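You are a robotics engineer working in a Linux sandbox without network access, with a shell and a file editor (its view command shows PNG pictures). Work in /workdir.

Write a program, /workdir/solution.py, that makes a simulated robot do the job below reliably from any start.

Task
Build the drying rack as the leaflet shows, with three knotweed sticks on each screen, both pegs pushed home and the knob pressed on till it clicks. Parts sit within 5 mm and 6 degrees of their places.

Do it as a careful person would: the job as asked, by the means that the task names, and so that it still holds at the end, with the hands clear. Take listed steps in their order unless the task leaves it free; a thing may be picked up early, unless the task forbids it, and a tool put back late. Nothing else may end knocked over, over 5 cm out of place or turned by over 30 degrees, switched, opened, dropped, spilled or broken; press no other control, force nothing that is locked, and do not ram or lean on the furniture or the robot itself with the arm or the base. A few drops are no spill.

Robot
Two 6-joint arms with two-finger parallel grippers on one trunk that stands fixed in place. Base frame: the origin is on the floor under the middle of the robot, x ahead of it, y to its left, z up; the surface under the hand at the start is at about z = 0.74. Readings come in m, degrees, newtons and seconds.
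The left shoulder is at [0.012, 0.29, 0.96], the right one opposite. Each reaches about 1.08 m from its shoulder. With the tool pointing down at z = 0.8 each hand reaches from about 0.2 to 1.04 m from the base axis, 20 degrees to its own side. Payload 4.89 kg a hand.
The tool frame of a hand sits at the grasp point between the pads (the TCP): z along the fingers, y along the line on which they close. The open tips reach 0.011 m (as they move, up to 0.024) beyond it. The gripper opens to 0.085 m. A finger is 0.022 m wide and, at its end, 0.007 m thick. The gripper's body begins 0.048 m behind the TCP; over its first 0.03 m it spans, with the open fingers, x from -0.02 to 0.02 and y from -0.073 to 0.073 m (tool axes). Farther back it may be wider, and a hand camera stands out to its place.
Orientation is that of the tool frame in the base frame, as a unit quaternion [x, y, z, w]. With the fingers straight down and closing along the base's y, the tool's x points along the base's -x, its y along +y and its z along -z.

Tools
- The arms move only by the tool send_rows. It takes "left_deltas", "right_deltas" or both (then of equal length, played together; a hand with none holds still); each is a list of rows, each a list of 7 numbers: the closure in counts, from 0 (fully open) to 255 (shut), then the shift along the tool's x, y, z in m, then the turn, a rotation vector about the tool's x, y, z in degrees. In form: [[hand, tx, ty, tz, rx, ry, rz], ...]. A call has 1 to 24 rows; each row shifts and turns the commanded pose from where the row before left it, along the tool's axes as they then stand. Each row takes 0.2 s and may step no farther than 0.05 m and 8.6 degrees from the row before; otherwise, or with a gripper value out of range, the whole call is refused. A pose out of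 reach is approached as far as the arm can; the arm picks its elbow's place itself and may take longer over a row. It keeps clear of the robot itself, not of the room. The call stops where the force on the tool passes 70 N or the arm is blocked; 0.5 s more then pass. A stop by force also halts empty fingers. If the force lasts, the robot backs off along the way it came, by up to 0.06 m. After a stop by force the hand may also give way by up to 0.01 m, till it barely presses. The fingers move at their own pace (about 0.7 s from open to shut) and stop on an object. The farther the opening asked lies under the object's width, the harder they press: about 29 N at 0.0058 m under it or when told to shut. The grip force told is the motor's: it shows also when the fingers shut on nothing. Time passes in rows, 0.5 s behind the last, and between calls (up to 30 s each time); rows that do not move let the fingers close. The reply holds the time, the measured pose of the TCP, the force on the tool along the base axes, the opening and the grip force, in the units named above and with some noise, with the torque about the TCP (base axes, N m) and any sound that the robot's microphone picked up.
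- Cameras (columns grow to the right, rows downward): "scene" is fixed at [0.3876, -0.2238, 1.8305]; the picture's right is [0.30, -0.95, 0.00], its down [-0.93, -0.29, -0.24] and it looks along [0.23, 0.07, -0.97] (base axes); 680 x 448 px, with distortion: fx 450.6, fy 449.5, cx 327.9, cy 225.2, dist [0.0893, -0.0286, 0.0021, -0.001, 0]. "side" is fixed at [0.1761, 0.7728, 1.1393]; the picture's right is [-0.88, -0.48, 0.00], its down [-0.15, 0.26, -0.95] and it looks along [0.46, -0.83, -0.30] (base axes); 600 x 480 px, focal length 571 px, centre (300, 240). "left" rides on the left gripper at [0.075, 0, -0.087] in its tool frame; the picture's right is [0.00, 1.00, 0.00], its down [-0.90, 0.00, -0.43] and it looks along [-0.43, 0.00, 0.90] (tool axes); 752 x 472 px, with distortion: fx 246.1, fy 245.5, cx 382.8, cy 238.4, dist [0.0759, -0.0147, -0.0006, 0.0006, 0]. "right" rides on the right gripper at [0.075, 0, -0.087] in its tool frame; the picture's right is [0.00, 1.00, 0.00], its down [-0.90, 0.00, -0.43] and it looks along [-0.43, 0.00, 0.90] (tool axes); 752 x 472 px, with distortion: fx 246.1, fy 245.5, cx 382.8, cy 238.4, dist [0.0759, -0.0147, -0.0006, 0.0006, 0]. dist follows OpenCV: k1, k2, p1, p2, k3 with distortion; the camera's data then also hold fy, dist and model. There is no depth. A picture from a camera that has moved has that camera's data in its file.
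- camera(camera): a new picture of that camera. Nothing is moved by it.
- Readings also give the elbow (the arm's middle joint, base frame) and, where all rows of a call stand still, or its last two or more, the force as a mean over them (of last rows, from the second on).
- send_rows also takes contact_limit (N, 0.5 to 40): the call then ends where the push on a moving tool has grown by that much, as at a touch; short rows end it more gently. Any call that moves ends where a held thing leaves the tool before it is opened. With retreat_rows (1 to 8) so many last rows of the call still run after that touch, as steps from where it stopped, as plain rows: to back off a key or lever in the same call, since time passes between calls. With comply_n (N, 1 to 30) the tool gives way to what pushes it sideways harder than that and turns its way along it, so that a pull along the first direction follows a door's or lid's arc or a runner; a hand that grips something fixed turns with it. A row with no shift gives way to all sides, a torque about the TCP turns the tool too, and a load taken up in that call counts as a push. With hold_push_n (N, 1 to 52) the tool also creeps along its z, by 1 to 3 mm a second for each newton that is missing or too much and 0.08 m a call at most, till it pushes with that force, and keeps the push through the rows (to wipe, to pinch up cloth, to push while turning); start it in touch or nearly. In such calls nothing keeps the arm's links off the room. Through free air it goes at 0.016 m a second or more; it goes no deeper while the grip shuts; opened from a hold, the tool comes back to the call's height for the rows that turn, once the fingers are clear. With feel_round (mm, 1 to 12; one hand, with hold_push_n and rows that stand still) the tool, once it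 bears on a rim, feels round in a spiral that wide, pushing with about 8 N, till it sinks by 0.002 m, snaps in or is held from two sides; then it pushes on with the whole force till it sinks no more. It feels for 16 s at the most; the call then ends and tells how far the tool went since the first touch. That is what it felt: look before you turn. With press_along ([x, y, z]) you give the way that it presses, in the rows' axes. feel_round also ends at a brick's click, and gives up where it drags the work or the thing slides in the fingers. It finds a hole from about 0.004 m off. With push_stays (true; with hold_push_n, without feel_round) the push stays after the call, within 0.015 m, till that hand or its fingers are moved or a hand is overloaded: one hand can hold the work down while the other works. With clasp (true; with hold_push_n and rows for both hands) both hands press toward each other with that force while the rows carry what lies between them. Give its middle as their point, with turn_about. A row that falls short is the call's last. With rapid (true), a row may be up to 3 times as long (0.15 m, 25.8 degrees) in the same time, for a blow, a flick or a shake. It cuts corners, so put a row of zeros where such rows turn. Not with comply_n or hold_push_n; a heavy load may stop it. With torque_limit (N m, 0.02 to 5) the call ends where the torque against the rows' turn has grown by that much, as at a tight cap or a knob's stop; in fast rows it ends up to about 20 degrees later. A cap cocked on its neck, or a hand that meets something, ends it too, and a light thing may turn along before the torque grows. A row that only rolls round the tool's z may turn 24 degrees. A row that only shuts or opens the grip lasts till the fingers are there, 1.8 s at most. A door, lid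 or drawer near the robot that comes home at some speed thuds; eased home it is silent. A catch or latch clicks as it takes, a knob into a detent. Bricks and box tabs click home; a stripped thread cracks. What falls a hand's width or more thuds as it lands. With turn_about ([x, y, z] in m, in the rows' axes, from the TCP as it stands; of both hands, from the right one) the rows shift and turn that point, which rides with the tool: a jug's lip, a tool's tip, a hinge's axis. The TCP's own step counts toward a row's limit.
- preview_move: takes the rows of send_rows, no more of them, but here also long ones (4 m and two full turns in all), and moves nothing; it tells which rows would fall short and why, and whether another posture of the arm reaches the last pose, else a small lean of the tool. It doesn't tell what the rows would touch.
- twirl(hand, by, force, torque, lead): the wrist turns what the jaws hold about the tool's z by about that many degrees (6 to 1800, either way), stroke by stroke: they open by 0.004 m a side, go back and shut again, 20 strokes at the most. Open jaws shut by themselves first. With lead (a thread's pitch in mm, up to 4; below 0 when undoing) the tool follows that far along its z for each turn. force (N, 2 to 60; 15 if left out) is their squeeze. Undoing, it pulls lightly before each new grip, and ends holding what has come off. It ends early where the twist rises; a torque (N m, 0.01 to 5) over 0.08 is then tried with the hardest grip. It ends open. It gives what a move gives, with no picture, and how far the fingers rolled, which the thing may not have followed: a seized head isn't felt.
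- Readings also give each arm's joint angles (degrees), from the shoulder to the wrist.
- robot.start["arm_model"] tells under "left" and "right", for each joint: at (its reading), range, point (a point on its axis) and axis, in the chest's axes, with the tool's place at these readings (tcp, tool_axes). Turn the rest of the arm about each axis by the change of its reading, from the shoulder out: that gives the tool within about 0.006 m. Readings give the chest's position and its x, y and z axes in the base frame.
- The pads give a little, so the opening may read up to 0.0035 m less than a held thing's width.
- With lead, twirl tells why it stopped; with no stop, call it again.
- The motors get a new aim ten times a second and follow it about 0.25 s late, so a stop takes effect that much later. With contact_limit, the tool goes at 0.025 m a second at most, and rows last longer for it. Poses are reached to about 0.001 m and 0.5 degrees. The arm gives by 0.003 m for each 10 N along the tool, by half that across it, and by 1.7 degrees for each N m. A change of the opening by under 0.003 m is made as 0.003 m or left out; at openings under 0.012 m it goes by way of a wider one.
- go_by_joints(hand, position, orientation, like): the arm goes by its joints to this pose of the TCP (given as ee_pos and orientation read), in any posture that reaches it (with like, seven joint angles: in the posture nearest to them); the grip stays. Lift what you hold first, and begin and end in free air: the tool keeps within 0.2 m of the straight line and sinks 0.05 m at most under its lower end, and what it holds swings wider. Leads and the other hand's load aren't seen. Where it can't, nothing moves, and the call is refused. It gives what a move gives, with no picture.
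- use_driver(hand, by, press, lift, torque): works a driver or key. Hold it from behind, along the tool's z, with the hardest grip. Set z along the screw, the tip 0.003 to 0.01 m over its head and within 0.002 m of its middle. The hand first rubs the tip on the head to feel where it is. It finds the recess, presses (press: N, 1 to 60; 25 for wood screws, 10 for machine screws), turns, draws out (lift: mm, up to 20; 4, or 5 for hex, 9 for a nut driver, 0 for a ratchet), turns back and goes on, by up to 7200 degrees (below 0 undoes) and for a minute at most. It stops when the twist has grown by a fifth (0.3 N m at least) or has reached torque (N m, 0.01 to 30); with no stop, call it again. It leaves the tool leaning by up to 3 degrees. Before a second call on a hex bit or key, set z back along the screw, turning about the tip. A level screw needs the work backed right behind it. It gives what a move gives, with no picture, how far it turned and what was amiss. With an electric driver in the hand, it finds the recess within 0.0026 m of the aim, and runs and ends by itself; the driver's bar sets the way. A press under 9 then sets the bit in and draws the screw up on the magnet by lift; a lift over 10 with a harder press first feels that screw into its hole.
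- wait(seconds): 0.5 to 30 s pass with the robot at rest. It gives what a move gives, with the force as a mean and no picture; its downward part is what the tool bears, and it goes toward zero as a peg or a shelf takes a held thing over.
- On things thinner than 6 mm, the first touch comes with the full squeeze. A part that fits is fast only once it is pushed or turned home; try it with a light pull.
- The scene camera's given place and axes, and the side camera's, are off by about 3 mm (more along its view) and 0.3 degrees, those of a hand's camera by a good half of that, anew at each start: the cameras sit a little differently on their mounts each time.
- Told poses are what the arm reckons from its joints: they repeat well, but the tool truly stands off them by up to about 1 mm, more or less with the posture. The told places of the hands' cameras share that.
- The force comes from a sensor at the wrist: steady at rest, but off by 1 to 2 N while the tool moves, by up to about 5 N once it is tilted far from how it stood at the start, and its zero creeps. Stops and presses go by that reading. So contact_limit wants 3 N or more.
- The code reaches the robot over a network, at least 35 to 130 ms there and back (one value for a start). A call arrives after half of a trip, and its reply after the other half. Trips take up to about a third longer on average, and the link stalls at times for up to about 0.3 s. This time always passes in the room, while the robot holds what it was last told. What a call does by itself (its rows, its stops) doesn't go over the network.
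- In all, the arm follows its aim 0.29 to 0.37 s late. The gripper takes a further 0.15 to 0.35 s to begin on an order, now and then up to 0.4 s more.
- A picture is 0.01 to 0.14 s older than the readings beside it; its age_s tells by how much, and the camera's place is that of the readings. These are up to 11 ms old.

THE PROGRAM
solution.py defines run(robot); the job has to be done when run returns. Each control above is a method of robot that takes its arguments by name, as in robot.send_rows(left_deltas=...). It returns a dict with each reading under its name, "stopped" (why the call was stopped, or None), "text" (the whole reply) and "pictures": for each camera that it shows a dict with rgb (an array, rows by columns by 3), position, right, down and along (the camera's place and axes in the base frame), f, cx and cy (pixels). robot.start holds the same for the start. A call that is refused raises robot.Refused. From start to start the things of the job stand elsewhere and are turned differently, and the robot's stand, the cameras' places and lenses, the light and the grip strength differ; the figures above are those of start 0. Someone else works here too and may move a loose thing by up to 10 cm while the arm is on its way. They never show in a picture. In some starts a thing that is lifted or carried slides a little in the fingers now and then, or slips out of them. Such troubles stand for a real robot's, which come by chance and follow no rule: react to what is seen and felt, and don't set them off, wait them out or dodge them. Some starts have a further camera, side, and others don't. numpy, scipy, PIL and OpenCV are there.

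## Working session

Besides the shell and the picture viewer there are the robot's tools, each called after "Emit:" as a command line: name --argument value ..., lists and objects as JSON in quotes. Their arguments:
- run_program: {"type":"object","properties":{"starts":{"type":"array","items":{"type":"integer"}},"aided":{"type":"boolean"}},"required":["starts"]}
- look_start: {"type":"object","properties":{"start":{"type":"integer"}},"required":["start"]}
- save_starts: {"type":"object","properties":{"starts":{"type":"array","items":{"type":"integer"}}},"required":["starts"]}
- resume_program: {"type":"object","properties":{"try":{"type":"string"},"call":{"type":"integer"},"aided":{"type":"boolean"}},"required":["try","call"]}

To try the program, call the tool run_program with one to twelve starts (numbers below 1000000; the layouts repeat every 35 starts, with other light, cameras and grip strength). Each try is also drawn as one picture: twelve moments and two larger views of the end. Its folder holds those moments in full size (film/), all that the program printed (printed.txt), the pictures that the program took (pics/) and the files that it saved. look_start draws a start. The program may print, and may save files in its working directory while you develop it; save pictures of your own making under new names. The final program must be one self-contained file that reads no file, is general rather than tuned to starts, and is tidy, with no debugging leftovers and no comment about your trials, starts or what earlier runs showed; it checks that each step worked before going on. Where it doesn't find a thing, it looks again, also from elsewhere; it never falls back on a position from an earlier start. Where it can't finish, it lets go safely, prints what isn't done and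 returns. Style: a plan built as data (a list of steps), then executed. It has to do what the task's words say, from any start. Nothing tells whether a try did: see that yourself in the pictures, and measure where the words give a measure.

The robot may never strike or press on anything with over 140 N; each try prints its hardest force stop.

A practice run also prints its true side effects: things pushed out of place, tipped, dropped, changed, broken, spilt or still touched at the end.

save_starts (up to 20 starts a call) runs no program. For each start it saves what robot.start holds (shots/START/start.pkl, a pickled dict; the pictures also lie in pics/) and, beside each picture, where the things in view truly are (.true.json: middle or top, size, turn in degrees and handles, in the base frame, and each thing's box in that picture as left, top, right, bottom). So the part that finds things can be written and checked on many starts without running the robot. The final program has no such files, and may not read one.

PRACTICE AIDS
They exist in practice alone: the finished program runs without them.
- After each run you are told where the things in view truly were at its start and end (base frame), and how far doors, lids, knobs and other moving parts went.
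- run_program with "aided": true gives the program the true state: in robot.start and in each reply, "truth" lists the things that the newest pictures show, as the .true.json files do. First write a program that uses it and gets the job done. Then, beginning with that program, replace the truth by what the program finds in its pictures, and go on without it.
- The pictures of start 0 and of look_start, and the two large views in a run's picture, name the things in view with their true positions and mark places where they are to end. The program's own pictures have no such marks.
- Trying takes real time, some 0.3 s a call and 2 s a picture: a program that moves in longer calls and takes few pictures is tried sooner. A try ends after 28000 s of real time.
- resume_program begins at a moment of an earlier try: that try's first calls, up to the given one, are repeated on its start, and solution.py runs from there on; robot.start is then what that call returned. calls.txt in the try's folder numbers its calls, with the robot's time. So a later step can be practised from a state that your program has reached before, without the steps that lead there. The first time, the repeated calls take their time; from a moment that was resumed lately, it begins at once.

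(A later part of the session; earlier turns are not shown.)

Emit:
run_program --starts '[143,145,147,148,149,150,151,152,155,158,171,173]'

```text
start 143: the program ran to its end; ended at 653 s after 421 calls; force stops 0; side effects: none; picture: runs/027_start143/film.png
truly, at the start (base frame, m): drying rack base middle [0.674, -0.069, 0.756], turned 92.0 degrees; rack side middle [0.529, -0.453, 0.848], turned -88.0 degrees; rack side middle [0.678, -0.441, 0.848], turned 92.0 degrees; top rail middle [0.601, -0.372, 0.755], turned 2.0 degrees; peeled knotweed stick middle [0.473, -0.266, 0.757], turned -88.0 degrees; peeled knotweed stick middle [0.504, -0.265, 0.757], turned -88.0 degrees; peeled knotweed stick middle [0.543, -0.131, 0.748], turned 1.0 degrees; peeled knotweed stick middle [0.566, -0.263, 0.757], turned -88.0 degrees; peeled knotweed stick middle [0.495, -0.018, 0.748], turned 120.0 degrees; peeled knotweed stick middle [0.628, -0.261, 0.757], turned -88.0 degrees; peeled knotweed stick middle [0.659, -0.26, 0.757], turned -88.0 degrees; peeled knotweed stick middle [0.69, -0.259, 0.757], turned -88.0 degrees; peeled knotweed stick middle [0.721, -0.258, 0.757], turned -88.0 degrees; slatted screen middle [0.505, 0.115, 0.76], turned 1.0 degrees; slatted screen middle [0.686, 0.139, 0.76], turned -92.0 degrees; slatted screen middle [0.691, 0.292, 0.76], turned -92.0 degrees
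truly, at the end (base frame, m): drying rack base middle [0.674, -0.069, 0.756], turned 92.0 degrees; rack side middle [0.673, -0.007, 0.846], turned -88.0 degrees; rack side middle [0.677, -0.13, 0.846], turned 92.0 degrees; top rail middle [0.675, -0.068, 0.92], turned 92.0 degrees; peeled knotweed stick middle [0.709, -0.067, 0.842], turned -88.0 degrees; peeled knotweed stick middle [0.675, -0.069, 0.842], turned -88.0 degrees; peeled knotweed stick middle [0.675, -0.069, 0.8], turned -88.0 degrees; peeled knotweed stick middle [0.641, -0.071, 0.842], turned -89.0 degrees; peeled knotweed stick middle [0.641, -0.07, 0.8], turned 92.0 degrees; peeled knotweed stick middle [0.709, -0.067, 0.884], turned -88.0 degrees; peeled knotweed stick middle [0.675, -0.069, 0.884], turned -88.0 degrees; peeled knotweed stick middle [0.641, -0.07, 0.884], turned -88.0 degrees; peeled knotweed stick middle [0.709, -0.068, 0.8], turned -88.0 degrees; slatted screen middle [0.663, -0.069, 0.841], turned -88.0 degrees; slatted screen middle [0.663, -0.068, 0.799], turned -88.0 degrees; slatted screen middle [0.663, -0.069, 0.883], turned -88.0 degrees
The drying rack is built.

start 145: the program ran to its end; ended at 690 s after 449 calls; force stops 0; side effects: none; picture: runs/027_start145/film.png
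truly, at the start (base frame, m): drying rack base middle [0.677, -0.062, 0.756], turned 87.0 degrees; rack side middle [0.508, -0.449, 0.848], turned -92.0 degrees; rack side middle [0.658, -0.446, 0.848], turned 88.0 degrees; top rail middle [0.586, -0.372, 0.755], turned -2.0 degrees; peeled knotweed stick middle [0.47, -0.049, 0.748], turned -54.0 degrees; peeled knotweed stick middle [0.496, -0.259, 0.757], turned -92.0 degrees; peeled knotweed stick middle [0.527, -0.26, 0.757], turned -92.0 degrees; peeled knotweed stick middle [0.504, -0.16, 0.748], turned 158.0 degrees; peeled knotweed stick middle [0.589, -0.262, 0.757], turned -92.0 degrees; peeled knotweed stick middle [0.62, -0.264, 0.757], turned -92.0 degrees; peeled knotweed stick middle [0.651, -0.265, 0.757], turned -92.0 degrees; peeled knotweed stick middle [0.682, -0.266, 0.757], turned -92.0 degrees; peeled knotweed stick middle [0.753, -0.322, 0.755], turned -21.0 degrees; slatted screen middle [0.518, 0.113, 0.76], turned 5.0 degrees; slatted screen middle [0.68, 0.15, 0.76], turned -90.0 degrees; slatted screen middle [0.662, 0.317, 0.76], turned 87.0 degrees
truly, at the end (base frame, m): drying rack base middle [0.677, -0.062, 0.756], turned 87.0 degrees; rack side middle [0.681, 0.0, 0.846], turned -93.0 degrees; rack side middle [0.675, -0.124, 0.846], turned 87.0 degrees; top rail middle [0.54, -0.322, 0.755], turned -2.0 degrees; peeled knotweed stick middle [0.645, -0.06, 0.8], turned -93.0 degrees; peeled knotweed stick middle [0.678, -0.063, 0.842], turned -92.0 degrees; peeled knotweed stick middle [0.645, -0.063, 0.842], turned -92.0 degrees; peeled knotweed stick middle [0.678, -0.06, 0.8], turned 87.0 degrees; peeled knotweed stick middle [0.712, -0.064, 0.884], turned -92.0 degrees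; peeled knotweed stick middle [0.678, -0.063, 0.884], turned -93.0 degrees; peeled knotweed stick middle [0.644, -0.062, 0.884], turned -93.0 degrees; peeled knotweed stick middle [0.712, -0.064, 0.842], turned -93.0 degrees; peeled knotweed stick middle [0.712, -0.064, 0.8], turned 87.0 degrees; slatted screen middle [0.666, -0.062, 0.841], turned -93.0 degrees; slatted screen middle [0.666, -0.061, 0.799], turned -93.0 degrees; slatted screen middle [0.666, -0.062, 0.883], turned -93.0 degrees
fit the rail: the fingers met something on their way
fit the rail: the rail is not where it was
fit the rail: the fingers met something on their way
fit the rail: the fingers met something on their way
fit the rail: the fingers met something on their way
fit the rail: the fingers met something on their way
fit the rail: the fingers met something on their way
Not done: fit the rail; fit the first peg; push home the first peg; fit the second peg; push home the second peg; fit the knob; press on the knob

start 147: the program ran to its end; ended at 1071 s after 679 calls; force stops 0; side effects: none; picture: runs/027_start147/film.png
truly, at the start (base frame, m): drying rack base middle [0.654, -0.18, 0.756], turned -21.0 degrees; rack side middle [0.535, -0.544, 0.848], turned -90.0 degrees; rack side middle [0.685, -0.536, 0.848], turned 90.0 degrees; top rail middle [0.567, -0.465, 0.755], turned 179.0 degrees; peeled knotweed stick middle [0.485, -0.355, 0.757], turned -90.0 degrees; peeled knotweed stick middle [0.516, -0.355, 0.757], turned -90.0 degrees; peeled knotweed stick middle [0.547, -0.355, 0.757], turned -90.0 degrees; peeled knotweed stick middle [0.578, -0.355, 0.757], turned -90.0 degrees; peeled knotweed stick middle [0.839, -0.423, 0.748], turned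 145.0 degrees; peeled knotweed stick middle [0.64, -0.355, 0.757], turned -90.0 degrees; peeled knotweed stick middle [0.671, -0.355, 0.757], turned -90.0 degrees; peeled knotweed stick middle [0.702, -0.355, 0.757], turned -90.0 degrees; peeled knotweed stick middle [0.733, -0.355, 0.757], turned -90.0 degrees; slatted screen middle [0.525, 0.053, 0.76], turned -91.0 degrees; slatted screen middle [0.699, 0.004, 0.76], turned -171.0 degrees; slatted screen middle [0.675, 0.203, 0.76], turned -91.0 degrees
truly, at the end (base frame, m): drying rack base middle [0.654, -0.18, 0.756], turned -21.0 degrees; rack side middle [0.712, -0.203, 0.846], turned 159.0 degrees; rack side middle [0.685, -0.536, 0.848], turned 90.0 degrees; top rail middle [0.567, -0.465, 0.755], turned 179.0 degrees; peeled knotweed stick middle [0.485, -0.355, 0.757], turned -90.0 degrees; peeled knotweed stick middle [0.516, -0.355, 0.757], turned -90.0 degrees; peeled knotweed stick middle [0.547, -0.355, 0.757], turned -90.0 degrees; peeled knotweed stick middle [0.578, -0.355, 0.757], turned -90.0 degrees; peeled knotweed stick middle [0.839, -0.423, 0.748], turned 145.0 degrees; peeled knotweed stick middle [0.64, -0.355, 0.757], turned -90.0 degrees; peeled knotweed stick middle [0.671, -0.355, 0.757], turned -90.0 degrees; peeled knotweed stick middle [0.702, -0.355, 0.757], turned -90.0 degrees; peeled knotweed stick middle [0.733, -0.355, 0.757], turned -90.0 degrees; slatted screen middle [0.525, 0.053, 0.76], turned -91.0 degrees; slatted screen middle [0.699, 0.004, 0.76], turned -171.0 degrees; slatted screen middle [0.675, 0.203, 0.76], turned -91.0 degrees
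fit the first side: the side has slipped out of the fingers
fit the second side: no side was found
fit the second side: no side was found
fit the second side: no side was found
fit the second side: no side was found
fit the second side: no side was found
fit the second side: no side was found
fit the second side: no side was found
Not done: fit the second side; fit the bottom screen; fit the front stick of the bottom screen; fit the middle stick of the bottom screen; fit the back stick of the bottom screen; fit the middle screen; fit the front stick of the middle screen; fit the middle stick of the middle screen; fit the back stick of the middle screen; fit the top screen; fit the front stick of the top screen; fit the middle stick of the top screen; fit the back stick of the top screen; fit the rail; fit the first peg; push home the first peg; fit the second peg; push home the second peg; fit the knob; press on the knob

start 148: the program ran to its end; ended at 729 s after 471 calls; force stops 0; side effects: none; picture: runs/027_start148/film.png
truly, at the start (base frame, m): drying rack base middle [0.753, -0.044, 0.756], turned 172.0 degrees; rack side middle [0.635, -0.394, 0.848], turned -90.0 degrees; rack side middle [0.785, -0.386, 0.848], turned 90.0 degrees; top rail middle [0.66, -0.331, 0.755], turned 173.0 degrees; peeled knotweed stick middle [0.609, -0.484, 0.748], turned -56.0 degrees; peeled knotweed stick middle [0.744, 0.078, 0.748], turned 159.0 degrees; peeled knotweed stick middle [0.647, -0.205, 0.757], turned -90.0 degrees; peeled knotweed stick middle [0.678, -0.205, 0.757], turned -90.0 degrees; peeled knotweed stick middle [0.709, -0.205, 0.757], turned -90.0 degrees; peeled knotweed stick middle [0.74, -0.205, 0.757], turned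 -90.0 degrees; peeled knotweed stick middle [0.771, -0.205, 0.757], turned -90.0 degrees; peeled knotweed stick middle [0.898, -0.29, 0.748], turned 106.0 degrees; peeled knotweed stick middle [0.833, -0.205, 0.757], turned -90.0 degrees; slatted screen middle [0.633, 0.2, 0.76], turned -90.0 degrees; slatted screen middle [0.78, 0.2, 0.76], turned -90.0 degrees; slatted screen middle [0.78, 0.353, 0.76], turned -90.0 degrees
truly, at the end (base frame, m): drying rack base middle [0.753, -0.044, 0.756], turned 172.0 degrees; rack side middle [0.692, -0.035, 0.846], turned -8.0 degrees; rack side middle [0.815, -0.052, 0.846], turned 172.0 degrees; top rail middle [0.754, -0.044, 0.92], turned 172.0 degrees; peeled knotweed stick middle [0.76, -0.009, 0.842], turned -7.0 degrees; peeled knotweed stick middle [0.758, -0.01, 0.8], turned 172.0 degrees; peeled knotweed stick middle [0.752, -0.044, 0.8], turned -8.0 degrees; peeled knotweed stick middle [0.751, -0.078, 0.884], turned -8.0 degrees; peeled knotweed stick middle [0.753, -0.043, 0.884], turned -8.0 degrees; peeled knotweed stick middle [0.758, -0.01, 0.884], turned -8.0 degrees; peeled knotweed stick middle [0.749, -0.078, 0.842], turned -7.0 degrees; peeled knotweed stick middle [0.756, -0.043, 0.842], turned 173.0 degrees; peeled knotweed stick middle [0.75, -0.078, 0.8], turned -8.0 degrees; slatted screen middle [0.755, -0.032, 0.883], turned 172.0 degrees; slatted screen middle [0.755, -0.031, 0.841], turned 173.0 degrees; slatted screen middle [0.755, -0.032, 0.799], turned 172.0 degrees
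fit the rail: the rail was not gripped
fit the rail: the rail is not where it was
The drying rack is built.

start 149: the program ran to its end; ended at 746 s after 480 calls; force stops 0; side effects: none; picture: runs/027_start149/film.png
truly, at the start (base frame, m): drying rack base middle [0.696, -0.01, 0.756], turned -98.0 degrees; rack side middle [0.585, -0.394, 0.848], turned -90.0 degrees; rack side middle [0.735, -0.386, 0.848], turned 90.0 degrees; top rail middle [0.66, -0.315, 0.755], turned 0.0 degrees; peeled knotweed stick middle [0.535, -0.205, 0.757], turned -90.0 degrees; peeled knotweed stick middle [0.566, -0.205, 0.757], turned -90.0 degrees; peeled knotweed stick middle [0.597, -0.205, 0.757], turned -90.0 degrees; peeled knotweed stick middle [0.628, -0.205, 0.757], turned -90.0 degrees; peeled knotweed stick middle [0.659, -0.205, 0.757], turned -90.0 degrees; peeled knotweed stick middle [0.69, -0.205, 0.757], turned -90.0 degrees; peeled knotweed stick middle [0.721, -0.205, 0.757], turned -90.0 degrees; peeled knotweed stick middle [0.857, -0.26, 0.748], turned 91.0 degrees; peeled knotweed stick middle [0.807, -0.069, 0.748], turned 104.0 degrees; slatted screen middle [0.594, 0.195, 0.76], turned -87.0 degrees; slatted screen middle [0.741, 0.203, 0.76], turned -87.0 degrees; slatted screen middle [0.783, 0.368, 0.76], turned 5.0 degrees
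truly, at the end (base frame, m): drying rack base middle [0.696, -0.01, 0.756], turned -98.0 degrees; rack side middle [0.706, 0.051, 0.846], turned -98.0 degrees; rack side middle [0.687, -0.071, 0.846], turned 82.0 degrees; top rail middle [0.697, -0.01, 0.92], turned 82.0 degrees; peeled knotweed stick middle [0.731, -0.016, 0.884], turned -99.0 degrees; peeled knotweed stick middle [0.696, -0.01, 0.884], turned -98.0 degrees; peeled knotweed stick middle [0.664, -0.005, 0.884], turned -98.0 degrees; peeled knotweed stick middle [0.731, -0.015, 0.842], turned -98.0 degrees; peeled knotweed stick middle [0.697, -0.012, 0.842], turned -99.0 degrees; peeled knotweed stick middle [0.73, -0.016, 0.8], turned -98.0 degrees; peeled knotweed stick middle [0.663, -0.007, 0.842], turned -98.0 degrees; peeled knotweed stick middle [0.663, -0.006, 0.8], turned 81.0 degrees; peeled knotweed stick middle [0.697, -0.011, 0.8], turned 81.0 degrees; slatted screen middle [0.685, -0.008, 0.799], turned -99.0 degrees; slatted screen middle [0.685, -0.008, 0.841], turned -98.0 degrees; slatted screen middle [0.685, -0.008, 0.883], turned -98.0 degrees
fit the second peg: the peg was not gripped
fit the second peg: the peg is not where it was
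The drying rack is built.

start 150: the program ran to its end; ended at 661 s after 437 calls; force stops 0; side effects: none; picture: runs/027_start150/film.png
truly, at the start (base frame, m): drying rack base middle [0.673, 0.004, 0.756], turned -94.0 degrees; rack side middle [0.49, -0.408, 0.848], turned -89.0 degrees; rack side middle [0.64, -0.398, 0.848], turned 91.0 degrees; top rail middle [0.564, -0.328, 0.755], turned 1.0 degrees; peeled knotweed stick middle [0.397, -0.319, 0.748], turned 93.0 degrees; peeled knotweed stick middle [0.469, -0.22, 0.757], turned -89.0 degrees; peeled knotweed stick middle [0.5, -0.219, 0.757], turned -89.0 degrees; peeled knotweed stick middle [0.531, -0.219, 0.757], turned -89.0 degrees; peeled knotweed stick middle [0.562, -0.218, 0.757], turned -89.0 degrees; peeled knotweed stick middle [0.593, -0.218, 0.757], turned -89.0 degrees; peeled knotweed stick middle [0.531, -0.094, 0.748], turned 156.0 degrees; peeled knotweed stick middle [0.655, -0.217, 0.757], turned -89.0 degrees; peeled knotweed stick middle [0.755, -0.321, 0.753], turned -148.0 degrees; slatted screen middle [0.462, 0.107, 0.759], turned -88.0 degrees; slatted screen middle [0.63, 0.2, 0.76], turned -90.0 degrees; slatted screen middle [0.63, 0.353, 0.76], turned -90.0 degrees
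truly, at the end (base frame, m): drying rack base middle [0.673, 0.004, 0.756], turned -94.0 degrees; rack side middle [0.677, 0.066, 0.846], turned -94.0 degrees; rack side middle [0.67, -0.058, 0.846], turned 86.0 degrees; top rail middle [0.674, 0.004, 0.92], turned 87.0 degrees; peeled knotweed stick middle [0.707, 0.004, 0.884], turned 86.0 degrees; peeled knotweed stick middle [0.674, 0.004, 0.842], turned -94.0 degrees; peeled knotweed stick middle [0.707, 0.002, 0.842], turned -94.0 degrees; peeled knotweed stick middle [0.64, 0.007, 0.884], turned -93.0 degrees; peeled knotweed stick middle [0.674, 0.003, 0.884], turned -94.0 degrees; peeled knotweed stick middle [0.639, 0.006, 0.842], turned -94.0 degrees; peeled knotweed stick middle [0.641, 0.007, 0.8], turned 86.0 degrees; peeled knotweed stick middle [0.674, 0.005, 0.8], turned -93.0 degrees; peeled knotweed stick middle [0.708, 0.003, 0.8], turned -93.0 degrees; slatted screen middle [0.661, 0.005, 0.841], turned -94.0 degrees; slatted screen middle [0.662, 0.005, 0.799], turned -94.0 degrees; slatted screen middle [0.661, 0.005, 0.883], turned -94.0 degrees
The drying rack is built.

start 151: the program ran to its end; ended at 629 s after 410 calls; force stops 0; side effects: none; picture: runs/027_start151/film.png
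truly, at the start (base frame, m): drying rack base middle [0.685, -0.16, 0.756], turned -90.0 degrees; rack side middle [0.525, -0.561, 0.848], turned -92.0 degrees; rack side middle [0.675, -0.557, 0.848], turned 88.0 degrees; top rail middle [0.602, -0.484, 0.755], turned -2.0 degrees; peeled knotweed stick middle [0.464, -0.1, 0.748], turned 5.0 degrees; peeled knotweed stick middle [0.511, -0.371, 0.757], turned -92.0 degrees; peeled knotweed stick middle [0.542, -0.372, 0.757], turned -92.0 degrees; peeled knotweed stick middle [0.573, -0.373, 0.757], turned -92.0 degrees; peeled knotweed stick middle [0.604, -0.374, 0.757], turned -92.0 degrees; peeled knotweed stick middle [0.635, -0.375, 0.757], turned -92.0 degrees; peeled knotweed stick middle [0.565, -0.241, 0.748], turned 63.0 degrees; peeled knotweed stick middle [0.697, -0.377, 0.757], turned -92.0 degrees; peeled knotweed stick middle [0.801, -0.407, 0.748], turned 106.0 degrees; slatted screen middle [0.555, 0.039, 0.76], turned -89.0 degrees; slatted screen middle [0.702, 0.043, 0.76], turned -89.0 degrees; slatted screen middle [0.698, 0.196, 0.76], turned -89.0 degrees
truly, at the end (base frame, m): drying rack base middle [0.685, -0.16, 0.756], turned -90.0 degrees; rack side middle [0.686, -0.098, 0.846], turned -90.0 degrees; rack side middle [0.686, -0.221, 0.846], turned 90.0 degrees; top rail middle [0.686, -0.16, 0.92], turned 90.0 degrees; peeled knotweed stick middle [0.651, -0.159, 0.8], turned -90.0 degrees; peeled knotweed stick middle [0.686, -0.16, 0.884], turned -90.0 degrees; peeled knotweed stick middle [0.651, -0.162, 0.884], turned -90.0 degrees; peeled knotweed stick middle [0.719, -0.159, 0.842], turned -90.0 degrees; peeled knotweed stick middle [0.686, -0.159, 0.842], turned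 -90.0 degrees; peeled knotweed stick middle [0.652, -0.16, 0.842], turned -90.0 degrees; peeled knotweed stick middle [0.685, -0.159, 0.8], turned 90.0 degrees; peeled knotweed stick middle [0.72, -0.159, 0.8], turned -90.0 degrees; peeled knotweed stick middle [0.72, -0.16, 0.884], turned 90.0 degrees; slatted screen middle [0.673, -0.16, 0.841], turned -90.0 degrees; slatted screen middle [0.674, -0.16, 0.799], turned -90.0 degrees; slatted screen middle [0.674, -0.16, 0.883], turned -90.0 degrees
The drying rack is built.

start 152: the program ran to its end; ended at 822 s after 491 calls; force stops 0; side effects: none; picture: runs/027_start152/film.png
truly, at the start (base frame, m): drying rack base middle [0.816, -0.065, 0.756], turned -86.0 degrees; rack side middle [0.613, -0.456, 0.848], turned -89.0 degrees; rack side middle [0.763, -0.445, 0.848], turned 91.0 degrees; top rail middle [0.687, -0.375, 0.755], turned 1.0 degrees; peeled knotweed stick middle [0.578, -0.02, 0.748], turned -158.0 degrees; peeled knotweed stick middle [0.652, -0.132, 0.748], turned 127.0 degrees; peeled knotweed stick middle [0.623, -0.266, 0.757], turned -89.0 degrees; peeled knotweed stick middle [0.654, -0.266, 0.757], turned -89.0 degrees; peeled knotweed stick middle [0.685, -0.265, 0.757], turned -89.0 degrees; peeled knotweed stick middle [0.716, -0.265, 0.757], turned -89.0 degrees; peeled knotweed stick middle [0.747, -0.265, 0.757], turned -89.0 degrees; peeled knotweed stick middle [0.888, -0.343, 0.748], turned 87.0 degrees; peeled knotweed stick middle [0.809, -0.264, 0.757], turned -89.0 degrees; slatted screen middle [0.624, 0.111, 0.76], turned -76.0 degrees; slatted screen middle [0.818, 0.124, 0.76], turned 179.0 degrees; slatted screen middle [0.78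, 0.303, 0.76], turned -90.0 degrees
truly, at the end (base frame, m): drying rack base middle [0.816, -0.065, 0.756], turned -86.0 degrees; rack side middle [0.811, -0.004, 0.846], turned -86.0 degrees; rack side middle [0.821, -0.127, 0.846], turned 94.0 degrees; top rail middle [0.816, -0.065, 0.92], turned 94.0 degrees; peeled knotweed stick middle [0.782, -0.068, 0.842], turned -86.0 degrees; peeled knotweed stick middle [0.782, -0.067, 0.8], turned 94.0 degrees; peeled knotweed stick middle [0.85, -0.063, 0.884], turned -86.0 degrees; peeled knotweed stick middle [0.816, -0.065, 0.884], turned -85.0 degrees; peeled knotweed stick middle [0.782, -0.068, 0.884], turned -86.0 degrees; peeled knotweed stick middle [0.85, -0.063, 0.842], turned -86.0 degrees; peeled knotweed stick middle [0.816, -0.066, 0.842], turned -86.0 degrees; peeled knotweed stick middle [0.85, -0.063, 0.8], turned 94.0 degrees; peeled knotweed stick middle [0.817, -0.066, 0.8], turned -86.0 degrees; slatted screen middle [0.804, -0.066, 0.799], turned -86.0 degrees; slatted screen middle [0.804, -0.066, 0.883], turned -86.0 degrees; slatted screen middle [0.804, -0.066, 0.841], turned -86.0 degrees
fit the first peg: the peg is not where it was
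fit the knob: the knob sits badly in the fingers
The drying rack is built.

start 155: the program ran to its end; ended at 1039 s after 706 calls; force stops 0; side effects: none; picture: runs/027_start155/film.png
truly, at the start (base frame, m): drying rack base middle [0.521, -0.15, 0.756], turned -98.0 degrees; rack side middle [0.371, -0.552, 0.848], turned -93.0 degrees; rack side middle [0.521, -0.551, 0.848], turned 87.0 degrees; top rail middle [0.45, -0.476, 0.755], turned -3.0 degrees; peeled knotweed stick middle [0.269, -0.237, 0.748], turned 88.0 degrees; peeled knotweed stick middle [0.345, -0.135, 0.748], turned -116.0 degrees; peeled knotweed stick middle [0.667, -0.44, 0.748], turned 133.0 degrees; peeled knotweed stick middle [0.423, -0.365, 0.757], turned -93.0 degrees; peeled knotweed stick middle [0.621, -0.188, 0.748], turned -87.0 degrees; peeled knotweed stick middle [0.485, -0.368, 0.757], turned -93.0 degrees; peeled knotweed stick middle [0.516, -0.369, 0.757], turned -93.0 degrees; peeled knotweed stick middle [0.547, -0.371, 0.757], turned -93.0 degrees; peeled knotweed stick middle [0.578, -0.372, 0.757], turned -93.0 degrees; slatted screen middle [0.342, 0.02, 0.76], turned -12.0 degrees; slatted screen middle [0.53, 0.05, 0.76], turned -90.0 degrees; slatted screen middle [0.53, 0.203, 0.76], turned -90.0 degrees
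truly, at the end (base frame, m): drying rack base middle [0.52, -0.151, 0.756], turned -97.0 degrees; rack side middle [0.527, -0.09, 0.846], turned -97.0 degrees; rack side middle [0.512, -0.213, 0.846], turned 83.0 degrees; top rail middle [0.519, -0.151, 0.92], turned 83.0 degrees; peeled knotweed stick middle [0.554, -0.154, 0.8], turned 83.0 degrees; peeled knotweed stick middle [0.486, -0.146, 0.8], turned -97.0 degrees; peeled knotweed stick middle [0.553, -0.154, 0.842], turned 83.0 degrees; peeled knotweed stick middle [0.519, -0.15, 0.842], turned -97.0 degrees; peeled knotweed stick middle [0.519, -0.151, 0.8], turned 83.0 degrees; peeled knotweed stick middle [0.486, -0.146, 0.884], turned -97.0 degrees; peeled knotweed stick middle [0.553, -0.155, 0.884], turned -97.0 degrees; peeled knotweed stick middle [0.519, -0.15, 0.884], turned -97.0 degrees; peeled knotweed stick middle [0.485, -0.147, 0.842], turned -97.0 degrees; slatted screen middle [0.507, -0.15, 0.841], turned -97.0 degrees; slatted screen middle [0.507, -0.149, 0.799], turned -97.0 degrees; slatted screen middle [0.507, -0.15, 0.883], turned -97.0 degrees
push home the first peg: the peg is not in its place
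fit the first peg: the peg does not go in
fit the first peg: the peg does not go in
fit the first peg: the peg is not where it was
fit the first peg: the peg is not where it was
fit the first peg: the peg is not where it was
fit the first peg: the peg is not where it was
fit the first peg: the peg is not where it was
Not done: fit the first peg; push home the first peg; fit the second peg; push home the second peg; fit the knob; press on the knob

start 158: the program ran to its end; ended at 725 s after 451 calls; force stops 0; side effects: none; picture: runs/027_start158/film.png
truly, at the start (base frame, m): drying rack base middle [0.718, -0.16, 0.756], turned 24.0 degrees; rack side middle [0.585, -0.544, 0.848], turned -90.0 degrees; rack side middle [0.735, -0.536, 0.848], turned 90.0 degrees; top rail middle [0.66, -0.465, 0.755], turned 0.0 degrees; peeled knotweed stick middle [0.495, -0.298, 0.748], turned -90.0 degrees; peeled knotweed stick middle [0.566, -0.355, 0.757], turned -90.0 degrees; peeled knotweed stick middle [0.597, -0.355, 0.757], turned -90.0 degrees; peeled knotweed stick middle [0.903, -0.439, 0.748], turned 144.0 degrees; peeled knotweed stick middle [0.659, -0.355, 0.757], turned -90.0 degrees; peeled knotweed stick middle [0.69, -0.355, 0.757], turned -90.0 degrees; peeled knotweed stick middle [0.721, -0.355, 0.757], turned -90.0 degrees; peeled knotweed stick middle [0.752, -0.355, 0.757], turned -90.0 degrees; peeled knotweed stick middle [0.783, -0.355, 0.757], turned -90.0 degrees; slatted screen middle [0.576, 0.04, 0.76], turned -92.0 degrees; slatted screen middle [0.723, 0.035, 0.76], turned -92.0 degrees; slatted screen middle [0.728, 0.188, 0.76], turned -92.0 degrees
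truly, at the end (base frame, m): drying rack base middle [0.718, -0.16, 0.756], turned 24.0 degrees; rack side middle [0.662, -0.186, 0.846], turned 24.0 degrees; rack side middle [0.775, -0.136, 0.846], turned -156.0 degrees; top rail middle [0.718, -0.16, 0.92], turned 24.0 degrees; peeled knotweed stick middle [0.734, -0.191, 0.884], turned -157.0 degrees; peeled knotweed stick middle [0.718, -0.16, 0.884], turned -156.0 degrees; peeled knotweed stick middle [0.706, -0.129, 0.884], turned -156.0 degrees; peeled knotweed stick middle [0.719, -0.161, 0.842], turned -156.0 degrees; peeled knotweed stick middle [0.732, -0.192, 0.842], turned -156.0 degrees; peeled knotweed stick middle [0.705, -0.129, 0.842], turned -156.0 degrees; peeled knotweed stick middle [0.733, -0.192, 0.8], turned -156.0 degrees; peeled knotweed stick middle [0.719, -0.161, 0.8], turned -156.0 degrees; peeled knotweed stick middle [0.705, -0.13, 0.8], turned -156.0 degrees; slatted screen middle [0.714, -0.149, 0.883], turned -156.0 degrees; slatted screen middle [0.714, -0.149, 0.799], turned -156.0 degrees; slatted screen middle [0.714, -0.149, 0.841], turned -156.0 degrees
fit the middle screen: the screen has slipped out of the fingers
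The drying rack is built.

start 171: the program ran to its end; ended at 1152 s after 747 calls; force stops 0; side effects: none; picture: runs/027_start171/film.png
truly, at the start (base frame, m): drying rack base middle [0.635, -0.21, 0.756], turned -90.0 degrees; rack side middle [0.485, -0.594, 0.848], turned -90.0 degrees; rack side middle [0.635, -0.586, 0.848], turned 90.0 degrees; top rail middle [0.56, -0.515, 0.755], turned 0.0 degrees; peeled knotweed stick middle [0.381, -0.274, 0.748], turned -78.0 degrees; peeled knotweed stick middle [0.467, -0.405, 0.757], turned -90.0 degrees; peeled knotweed stick middle [0.498, -0.405, 0.757], turned -90.0 degrees; peeled knotweed stick middle [0.529, -0.405, 0.757], turned -90.0 degrees; peeled knotweed stick middle [0.726, -0.187, 0.748], turned 91.0 degrees; peeled knotweed stick middle [0.478, -0.292, 0.748], turned -167.0 degrees; peeled knotweed stick middle [0.622, -0.405, 0.757], turned -90.0 degrees; peeled knotweed stick middle [0.653, -0.405, 0.757], turned -90.0 degrees; peeled knotweed stick middle [0.749, -0.487, 0.748], turned 86.0 degrees; slatted screen middle [0.468, -0.007, 0.76], turned -108.0 degrees; slatted screen middle [0.636, -0.007, 0.76], turned -94.0 degrees; slatted screen middle [0.623, 0.157, 0.76], turned 172.0 degrees
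truly, at the end (base frame, m): drying rack base middle [0.605, -0.207, 0.756], turned -90.0 degrees; rack side middle [0.606, -0.268, 0.846], turned 90.0 degrees; rack side middle [0.606, -0.145, 0.846], turned -90.0 degrees; top rail middle [0.606, -0.207, 0.92], turned 90.0 degrees; peeled knotweed stick middle [0.606, -0.207, 0.8], turned -90.0 degrees; peeled knotweed stick middle [0.64, -0.208, 0.884], turned -90.0 degrees; peeled knotweed stick middle [0.606, -0.208, 0.884], turned -90.0 degrees; peeled knotweed stick middle [0.572, -0.208, 0.884], turned -90.0 degrees; peeled knotweed stick middle [0.573, -0.206, 0.8], turned 90.0 degrees; peeled knotweed stick middle [0.639, -0.207, 0.842], turned -90.0 degrees; peeled knotweed stick middle [0.572, -0.207, 0.842], turned -90.0 degrees; peeled knotweed stick middle [0.64, -0.207, 0.8], turned -90.0 degrees; peeled knotweed stick middle [0.606, -0.207, 0.842], turned 90.0 degrees; slatted screen middle [0.594, -0.207, 0.841], turned -90.0 degrees; slatted screen middle [0.594, -0.207, 0.799], turned -90.0 degrees; slatted screen middle [0.594, -0.207, 0.883], turned -90.0 degrees
fit the first side: the side does not go in
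fit the first side: the side does not go in
fit the first side: the side does not go in
fit the first side: the side does not go in
fit the first side: the side does not go in
fit the first side: the side does not go in
fit the top screen: stopped on the way (out of reach)
The drying rack is built.

start 173: the program ran to its end; ended at 354 s after 227 calls; force stops 0; side effects: none; picture: runs/027_start173/film.png
truly, at the start (base frame, m): drying rack base middle [0.591, -0.164, 0.756], turned -120.0 degrees; rack side middle [0.435, -0.544, 0.848], turned -90.0 degrees; rack side middle [0.585, -0.536, 0.848], turned 90.0 degrees; top rail middle [0.51, -0.465, 0.755], turned 0.0 degrees; peeled knotweed stick middle [0.341, -0.341, 0.748], turned -84.0 degrees; peeled knotweed stick middle [0.416, -0.355, 0.757], turned -90.0 degrees; peeled knotweed stick middle [0.447, -0.355, 0.757], turned -90.0 degrees; peeled knotweed stick middle [0.478, -0.355, 0.757], turned -90.0 degrees; peeled knotweed stick middle [0.509, -0.355, 0.757], turned -90.0 degrees; peeled knotweed stick middle [0.54, -0.355, 0.757], turned -90.0 degrees; peeled knotweed stick middle [0.571, -0.355, 0.757], turned -90.0 degrees; peeled knotweed stick middle [0.602, -0.355, 0.757], turned -90.0 degrees; peeled knotweed stick middle [0.682, -0.399, 0.754], turned 5.0 degrees; slatted screen middle [0.438, 0.047, 0.76], turned -88.0 degrees; slatted screen middle [0.585, 0.053, 0.76], turned -88.0 degrees; slatted screen middle [0.579, 0.206, 0.76], turned -88.0 degrees
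truly, at the end (base frame, m): drying rack base middle [0.591, -0.164, 0.756], turned -120.0 degrees; rack side middle [0.56, -0.218, 0.846], turned 61.0 degrees; rack side middle [0.622, -0.11, 0.846], turned -119.0 degrees; top rail middle [0.51, -0.465, 0.755], turned 0.0 degrees; peeled knotweed stick middle [0.341, -0.341, 0.748], turned -84.0 degrees; peeled knotweed stick middle [0.416, -0.355, 0.757], turned -90.0 degrees; peeled knotweed stick middle [0.447, -0.355, 0.757], turned -90.0 degrees; peeled knotweed stick middle [0.478, -0.355, 0.757], turned -90.0 degrees; peeled knotweed stick middle [0.509, -0.355, 0.757], turned -90.0 degrees; peeled knotweed stick middle [0.562, -0.147, 0.8], turned -120.0 degrees; peeled knotweed stick middle [0.572, -0.355, 0.757], turned -90.0 degrees; peeled knotweed stick middle [0.602, -0.355, 0.757], turned -90.0 degrees; peeled knotweed stick middle [0.692, -0.402, 0.753], turned 13.0 degrees; slatted screen middle [0.438, 0.047, 0.76], turned -88.0 degrees; slatted screen middle [0.581, -0.158, 0.799], turned -120.0 degrees; slatted screen middle [0.579, 0.206, 0.76], turned -88.0 degrees
fit the middle stick of the bottom screen: the stick sits badly in the fingers
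fit the middle stick of the bottom screen: the stick sits badly in the fingers
fit the middle stick of the bottom screen: the stick sits badly in the fingers
fit the middle stick of the bottom screen: the stick sits badly in the fingers
fit the middle stick of the bottom screen: the stick sits badly in the fingers
fit the middle stick of the bottom screen: the stick sits badly in the fingers
fit the middle stick of the bottom screen: the stick sits badly in the fingers
the stick has slipped out of the fingers
the stick has slipped out of the fingers
Not done: fit the middle stick of the bottom screen; fit the back stick of the bottom screen; fit the middle screen; fit the front stick of the middle screen; fit the middle stick of the middle screen; fit the back stick of the middle screen; fit the top screen; fit the front stick of the top screen; fit the middle stick of the top screen; fit the back stick of the top screen; fit the rail; fit the first peg; push home the first peg; fit the second peg; push home the second peg; fit the knob; press on the knob
```

```bash
cd /workdir; grep -E "STEP|choice|SETBACK|found side|refit side|STOP" runs/027_start147/log.txt | cut -c1-190 | head -32; echo; grep -E "STEP|choice|SETBACK|found rail|refit rail|STOP|settled" runs/027_start145/log.txt | awk -F'[][]' '$2>=300' | cut -c1-190 | head -40
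```

```text
[0] STEP make room round the base cpu 1 real 0
[26] found side e0.54 c0.76 n884 at [534.7, -540.3, 774.7] h-90.0
[26] found side e0.51 c0.75 n975 at [684.4, -540.7, 775.0] h90.0
[26] STEP fit the first side cpu 32 real 155
[26] choice right wanted 1.4 grasp 0 spin 0 opening 32 seat 0
[30] refit side e0.67 c0.91 n171 at [685.0, -539.8, 774.1] h90.1 d[0.6, 0.9, -0.9] r[0.2, -0.1, 0.1]
[30] refit side e0.67 c0.91 n172 at [685.0, -539.8, 774.1] h90.1 d[0.6, 0.9, -0.9] r[0.2, -0.0, 0.1]
[30] refit side e0.42 c0.84 n160 at [685.4, -535.1, 775.0] h-94.1 d[1.0, 5.6, -0.0] r[-0.9, -0.3, 175.9]
[34]   mv r 2  t 69.5 [684.1, -539.5, 993.6] err [-0.5, 0.2, -0.4] 0.0 F [-0.1, 0.2, 0.0] w 3.3 M [0.0, 0.0, -0.01] STOP stopped in row 2 (right hand): the held thing left the tool; the comm
[34] SETBACK fit the first side the side has slipped out of the fingers
[35] STEP fit the first side cpu 32 real 193
[61] refit side e0.44 c0.92 n430 at [535.7, -540.5, 774.3] h-89.9 d[1.0, -0.2, -0.4] r[-0.0, -0.1, 0.1]
[87] refit side e0.55 c0.88 n927 at [534.9, -539.8, 774.0] h-89.8 d[-0.8, 0.6, -0.8] r[0.2, -0.1, 0.1]
[113] refit side e0.55 c0.85 n799 at [534.5, -540.8, 774.8] h-89.9 d[-0.4, -1.0, 0.6] r[-0.1, 0.2, -0.1]
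[113] choice right wanted 1.4 grasp 1 spin 0 opening 32 seat 0
[117] refit side e0.59 c0.94 n171 at [535.1, -540.3, 774.1] h-89.9 d[0.6, 0.5, -0.7] r[-0.1, -0.1, 0.0]
[117] refit side e0.58 c0.95 n172 at [535.3, -540.2, 773.9] h-90.0 d[0.7, 0.6, -0.9] r[-0.1, -0.1, -0.0]
[117] refit side e0.43 c0.95 n166 at [535.8, -552.6, 775.2] h90.7 d[1.2, -11.8, 0.3] r[0.5, -5.1, -179.3]
[122] refit side e0.66 c0.85 n132 at [535.1, -539.7, 823.8] h-89.9 d[0.7, -0.1, -1.2] r[-0.0, -0.0, 0.1]
[122] refit side e0.66 c0.85 n132 at [535.2, -539.7, 823.6] h-89.9 d[0.7, -0.2, -1.4] r[-0.1, -0.0, 0.1]
[122] refit side e0.66 c0.85 n132 at [535.2, -539.7, 823.5] h-89.9 d[0.7, -0.2, -1.5] r[-0.1, 0.0, 0.1]
[125] refit side e0.44 c0.78 n133 at [717.2, -205.3, 826.3] h158.6 d[-0.4, -0.1, -0.2] r[0.0, 0.1, -0.0]
[125] refit side e0.44 c0.78 n133 at [717.0, -205.8, 825.9] h158.5 d[-0.5, -0.5, -0.7] r[-0.0, 0.1, -0.0]
[125] refit side e0.44 c0.78 n133 at [717.0, -205.8, 825.8] h158.5 d[-0.6, -0.6, -0.7] r[-0.0, 0.1, -0.0]
[127] refit side e0.45 c0.77 n133 at [716.4, -203.4, 801.8] h158.7 d[-0.1, 0.5, -0.2] r[0.2, 0.0, -0.0]
[127] refit side e0.46 c0.78 n133 at [716.5, -203.3, 801.4] h158.7 d[-0.0, 0.5, -0.7] r[0.4, -0.1, -0.0]
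[127] refit side e0.47 c0.78 n135 at [716.5, -203.4, 801.4] h158.7 d[-0.0, 0.5, -0.7] r[0.3, -0.1, -0.0]
[129]   mv r 5 {'contact_limit': 6} t 213.7 [717.1, -202.3, 966.4] err [0.5, -0.0, 22.9] 0.43 F [-0.3, -0.6, 0.9] w 9.9 M [0.08, -0.09, -0.01] STOP stopped in row 5 (right hand): the force o
[131] refit side e0.46 c0.78 n134 at [714.5, -202.8, 801.8] h158.7 d[-0.1, -0.0, 0.0] r[-0.0, 0.0, -0.0]
[131] refit side e0.46 c0.78 n134 at [714.5, -202.8, 801.9] h158.7 d[-0.1, -0.0, 0.1] r[-0.0, 0.0, -0.0]
[131] refit side e0.46 c0.78 n134 at [714.5, -202.8, 801.9] h158.7 d[-0.1, -0.0, 0.1] r[-0.0, 0.0, -0.0]
[136] refit side e0.44 c0.84 n170 at [715.3, -203.9, 771.1] h158.7 d[-0.5, 0.4, -0.9] r[0.3, 0.2, 0.3]

[310] STEP fit the rail cpu 93 real 937
[310] choice right wanted 1.4 grasp 0 spin 1 opening 60 seat 0
[314] refit rail e0.72 c0.94 n334 at [586.7, -372.8, 747.8] h-2.0 d[-0.2, -1.1, -1.1] r[0.0, 0.1, 0.3]
[314] refit rail e0.72 c0.94 n334 at [586.7, -372.8, 747.8] h-2.0 d[-0.2, -1.1, -1.1] r[0.0, 0.1, 0.3]
[314] refit rail e0.72 c0.94 n334 at [586.7, -372.8, 747.8] h178.0 d[-0.3, -1.1, -1.1] r[-0.5, 0.7, -179.7]
[314] settled e0.00 c0.00 n0 at [586.7, -372.8, 748.4] h-2.0 d[-0.0, -0.0, 0.6] r[-0.2, 0.2, 0.0]
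[316]   mv r 1 {'contact_limit': 6} t 502.6 [586.9, -372.6, 779.5] err [0.0, 0.2, 6.5] 0.33 F [1.2, -0.3, 1.7] w 60.5 M [0.02, 0.08, -0.01] STOP stopped in row 1 (right hand): the force on t
[316] SETBACK fit the rail the fingers met something on their way
[317] STEP fit the rail cpu 94 real 953
[317] choice right wanted 1.4 grasp 0 spin 1 opening 52 seat 0
[321] refit rail e0.02 c-0.21 n334 at [586.1, -373.2, 748.2] h-2.3 d[-0.6, -0.4, -0.2] r[-0.1, 0.2, -0.4]
[321] refit rail e0.03 c-0.09 n343 at [594.0, -359.7, 749.1] h-1.9 d[7.3, 13.1, 0.7] r[-1.6, -0.8, 0.0]
[321] refit rail e0.02 c-0.21 n336 at [586.5, -373.2, 748.3] h177.6 d[-0.2, -0.4, -0.1] r[0.1, -0.1, 179.5]
[321] SETBACK fit the rail the rail is not where it was
[321] STEP fit the rail cpu 94 real 959
[348] found rail e0.65 c0.72 n1355 at [540.3, -320.5, 749.1] h-2.3
[348] choice right wanted 1.4 grasp 0 spin 1 opening 60 seat 0
[352] refit rail e0.72 c0.93 n334 at [541.4, -322.5, 747.6] h-2.4 d[1.1, -1.9, -1.5] r[0.3, 0.2, -0.1]
[352] refit rail e0.72 c0.93 n334 at [541.4, -322.4, 747.6] h-2.4 d[1.1, -1.9, -1.5] r[0.4, 0.2, -0.1]
[352] refit rail e0.72 c0.93 n334 at [541.4, -322.5, 747.6] h177.6 d[1.1, -1.9, -1.5] r[0.3, -0.5, 179.9]
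[352] settled e0.00 c0.00 n0 at [541.4, -322.5, 748.3] h-2.4 d[-0.0, -0.0, 0.7] r[-0.3, 0.2, 0.0]
[354]   mv r 1 {'contact_limit': 6} t 550.1 [541.2, -322.9, 776.0] err [-0.4, -0.4, 3.1] 0.22 F [0.8, -0.8, 1.8] w 59.8 M [0.01, 0.09, 0.0] STOP stopped in row 1 (right hand): the force on t
[354] SETBACK fit the rail the fingers met something on their way
[355] STEP fit the rail cpu 98 real 1028
[382] refit rail e0.67 c0.82 n1203 at [540.6, -324.4, 747.6] h-2.4 d[-0.8, -1.9, -0.7] r[0.2, -0.5, 0.0]
[382] choice right wanted 1.4 grasp 0 spin 1 opening 52 seat 0
[386] refit rail e0.69 c0.93 n334 at [541.4, -322.4, 747.5] h-2.3 d[0.6, 1.9, -0.7] r[0.3, 0.4, 0.0]
[386] refit rail e0.69 c0.93 n334 at [541.4, -322.4, 747.5] h-2.3 d[0.6, 1.9, -0.7] r[0.5, 0.4, 0.0]
[386] refit rail e0.69 c0.93 n334 at [541.4, -322.4, 747.5] h177.7 d[0.6, 1.9, -0.7] r[0.1, 0.4, -180.0]
[386] settled e0.00 c0.00 n0 at [541.3, -322.4, 748.4] h-2.3 d[-0.0, -0.0, 0.8] r[-0.2, 0.3, 0.0]
[388]   mv r 1 {'contact_limit': 6} t 591.5 [541.1, -322.0, 777.3] err [-0.4, 0.5, 4.3] 0.31 F [0.7, -0.6, 2.0] w 52.2 M [-0.01, 0.07, 0.0] STOP stopped in row 1 (right hand): the force on t
[388] SETBACK fit the rail the fingers met something on their way
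[389] STEP fit the rail cpu 100 real 1089
[389] choice left wanted 1.4 grasp 0 spin 0 opening 60 seat 1
[397] refit rail e0.68 c0.80 n346 at [539.3, -322.8, 749.0] h-2.4 d[-2.0, -0.3, 0.7] r[-0.2, -0.5, -0.1]
[397] refit rail e0.68 c0.80 n346 at [539.3, -322.8, 749.0] h-2.4 d[-2.0, -0.4, 0.7] r[-0.3, -0.5, -0.0]
[397] refit rail e0.67 c0.81 n346 at [539.3, -322.8, 749.0] h177.6 d[-2.0, -0.4, 0.7] r[0.5, 0.2, 179.9]
[397] settled e0.00 c0.00 n0 at [539.3, -322.8, 749.0] h-2.4 d[-0.0, 0.0, -0.0] r[0.1, 0.0, -0.0]
[399]   mv l 1 {'contact_limit': 6} t 613.7 [539.1, -322.8, 776.7] err [-0.2, -0.1, 3.1] 0.34 F [-0.6, 0.5, 1.8] w 60.5 M [-0.03, -0.05, 0.01] STOP stopped in row 1 (left hand): the force on
[399] SETBACK fit the rail the fingers met something on their way
```

```bash
cd /workdir; grep -E "STEP|choice|SETBACK|found peg|refit.*peg|STOP|check|pinched|seated|rack|load" runs/027_start155/log.txt | awk '/STEP fit the first peg/{f=1} f' | cut -c1-170 | head -48
```

```text
[348] STEP fit the first peg cpu 101 real 1003
[348] choice left wanted 1.4 grasp 0 spin 0 opening 28 seat 0
[354] refit peg e0.51 c0.73 n126 at [371.2, 269.4, 753.3] h-105.5 d[-0.4, -0.7, 0.2] r[0.6, 0.4, -0.8]
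[354] refit peg e0.51 c0.74 n127 at [371.1, 269.3, 753.0] h-105.4 d[-0.5, -0.9, -0.0] r[1.1, 0.9, -0.7]
[354] refit peg e0.21 c0.37 n156 at [371.3, 258.9, 753.5] h73.9 d[-0.3, -11.3, 0.4] r[1.6, -0.3, 178.6]
[359] refit peg e0.29 c0.37 n64 at [369.9, 268.8, 802.7] h-105.8 d[-0.1, -0.2, 0.5] r[1.0, -0.3, -0.0]
[359] refit peg e0.34 c0.38 n62 at [369.6, 267.9, 800.6] h-105.8 d[-0.4, -1.1, -1.5] r[3.3, -0.9, -0.0]
[359] refit peg e0.35 c0.40 n62 at [369.1, 266.1, 798.5] h-105.8 d[-0.9, -2.9, -3.6] r[3.9, -1.1, -0.0]
[362] refit peg e0.44 c0.36 n64 at [535.6, -47.4, 942.5] h-97.5 d[0.0, -0.2, 0.1] r[0.1, -0.0, 0.0]
[362] refit peg e0.48 c0.37 n66 at [535.5, -48.5, 941.1] h-97.5 d[-0.1, -1.4, -1.3] r[-1.1, 0.1, 0.0]
[362] refit peg e0.49 c0.38 n66 at [535.2, -50.5, 939.3] h-97.5 d[-0.4, -3.3, -3.0] r[-1.6, 0.2, 0.0]
[362] load [ 3.4  0.1 -3.   0.  -1.6  0. ] 0.49
[362] rack e0.55 c0.00 n268 at [520.9, -152.4, 771.8] h-97.6 d[0.1, -2.3, -0.2] r[0.0, 0.1, 0.0]
[364] refit peg e0.45 c0.50 n49 at [533.7, -63.2, 930.3] h-97.5 d[-0.1, -0.1, 0.3] r[-0.2, 0.0, -0.0]
[364] refit peg e0.49 c0.47 n47 at [533.8, -62.1, 931.1] h-97.5 d[0.1, 1.0, 1.1] r[3.6, -0.5, -0.0]
[364] refit peg e0.49 c0.13 n33 at [534.1, -60.2, 948.8] h-97.4 d[0.4, 2.8, 18.8] r[16.1, -2.1, 0.0]
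[364] load [ 0.1 -0.1  0.3 -0.  -0.2 -0. ] 0.45
[364] rack e0.47 c0.00 n283 at [520.6, -153.1, 772.6] h-97.6 d[-0.3, -0.7, 0.6] r[0.4, -0.1, -0.0]
[366]   mv l 5 {'contact_limit': 3.5} t 566.6 [534.7, -53.9, 958.7] err [1.2, 5.5, 0.4] 0.3 F [-0.4, 1.9, 0.4] w 14.0 M [0.11, -0.17, 0.02] STOP stopped in row 4 (left ha
[366] seated [ 5.5  0.4 -1.  -4.5  1.9 -2.1]
[368] refit peg e0.45 c0.50 n47 at [531.7, -67.2, 931.0] h-97.9 d[0.1, -0.0, 0.1] r[-0.2, 0.0, 0.1]
[368] refit peg e0.49 c0.48 n47 at [531.8, -66.2, 931.7] h-98.0 d[0.3, 1.0, 0.9] r[3.6, -0.5, 0.0]
[368] refit peg e0.34 c0.19 n54 at [530.5, -75.7, 938.2] h-98.0 d[-1.1, -8.5, 7.4] r[-1.7, 0.2, 0.0]
[368] load [-1.1  0.1  0.9  0.   3.7  0.1] 0.49
[368] rack e0.34 c0.00 n322 at [518.8, -151.6, 771.6] h-97.8 d[-1.8, 1.6, -0.4] r[-0.1, -0.1, -0.1]
[370] seated [ 0.5  0.2  0.6  2.8  5.7 -0.6]
[373] rack e0.44 c0.00 n550 at [520.3, -152.5, 771.5] h-97.3 d[1.5, -0.9, -0.5] r[0.2, -0.1, 0.5]
[373] refit peg e0.51 c0.95 n115 at [530.3, -60.5, 929.2] h-94.3 d[-0.4, 10.0, -0.2] r[0.0, -1.7, 3.1]
[373] refit peg e0.50 c0.95 n117 at [530.3, -59.6, 930.0] h-94.7 d[-0.3, 10.8, 0.7] r[0.7, -1.8, 2.7]
[373] check fit the first peg True [-9.9 -1.7 -0.2  1.6  0.2  3.1]
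[373] STEP push home the first peg cpu 103 real 1067
[377] rack e0.49 c0.00 n706 at [518.1, -150.1, 770.9] h-97.2 d[-2.3, 2.3, -1.1] r[0.1, 0.2, 0.0]
[380] pinched 20.400000000000002
[383] rack e0.49 c0.00 n739 at [517.9, -150.2, 771.2] h-97.5 d[-0.2, -0.1, -0.8] r[0.1, 0.2, -0.2]
[383] refit first peg e0.20 c0.21 n129 at [528.6, -79.5, 928.9] h-97.0 d[0.7, 0.2, -0.4] r[0.4, 0.6, 0.6]
[383] refit first peg e0.23 c0.18 n126 at [528.5, -75.7, 929.5] h-96.4 d[0.6, 4.0, 0.2] r[-0.3, 2.6, 1.2]
[383] check push home the first peg False [-4.   0.   0.2 -2.5 -0.7  1.2]
[387] rack e0.46 c0.00 n684 at [519.8, -150.4, 770.7] h-97.4 d[2.0, -0.1, -1.3] r[0.1, -0.0, 0.1]
[387] refit first peg e0.19 c0.27 n190 at [529.3, -78.3, 926.3] h-97.5 d[0.7, 1.5, -3.1] r[-0.3, 0.1, -0.0]
[387] refit first peg e0.24 c0.29 n157 at [531.4, -75.8, 926.9] h-91.0 d[2.8, 4.0, -2.4] r[-2.2, -2.5, 6.5]
[387] check push home the first peg False [-4.3  2.3 -2.4  2.8 -1.8  6.5]
[387] SETBACK push home the first peg the peg is not in its place
[387] STEP fit the first peg cpu 105 real 1107
[412] refit peg e0.52 c0.84 n506 at [737.9, 137.0, 744.1] h11.3 d[-0.4, 1.1, 0.4] r[0.9, -0.1, -0.2]
[438] refit peg e0.54 c0.86 n348 at [738.6, 134.4, 742.7] h11.9 d[0.7, -2.4, -1.3] r[1.0, -0.2, 0.5]
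[438] found peg e0.44 c0.52 n113 at [388.6, 399.4, 743.9] h-83.9
[438] choice right wanted 1.4 grasp 0 spin 0 opening 28 seat 0
[442] refit peg e0.63 c0.90 n126 at [737.6, 135.7, 743.3] h11.6 d[-0.7, 1.6, -0.3] r[1.1, -0.1, -0.2]
```

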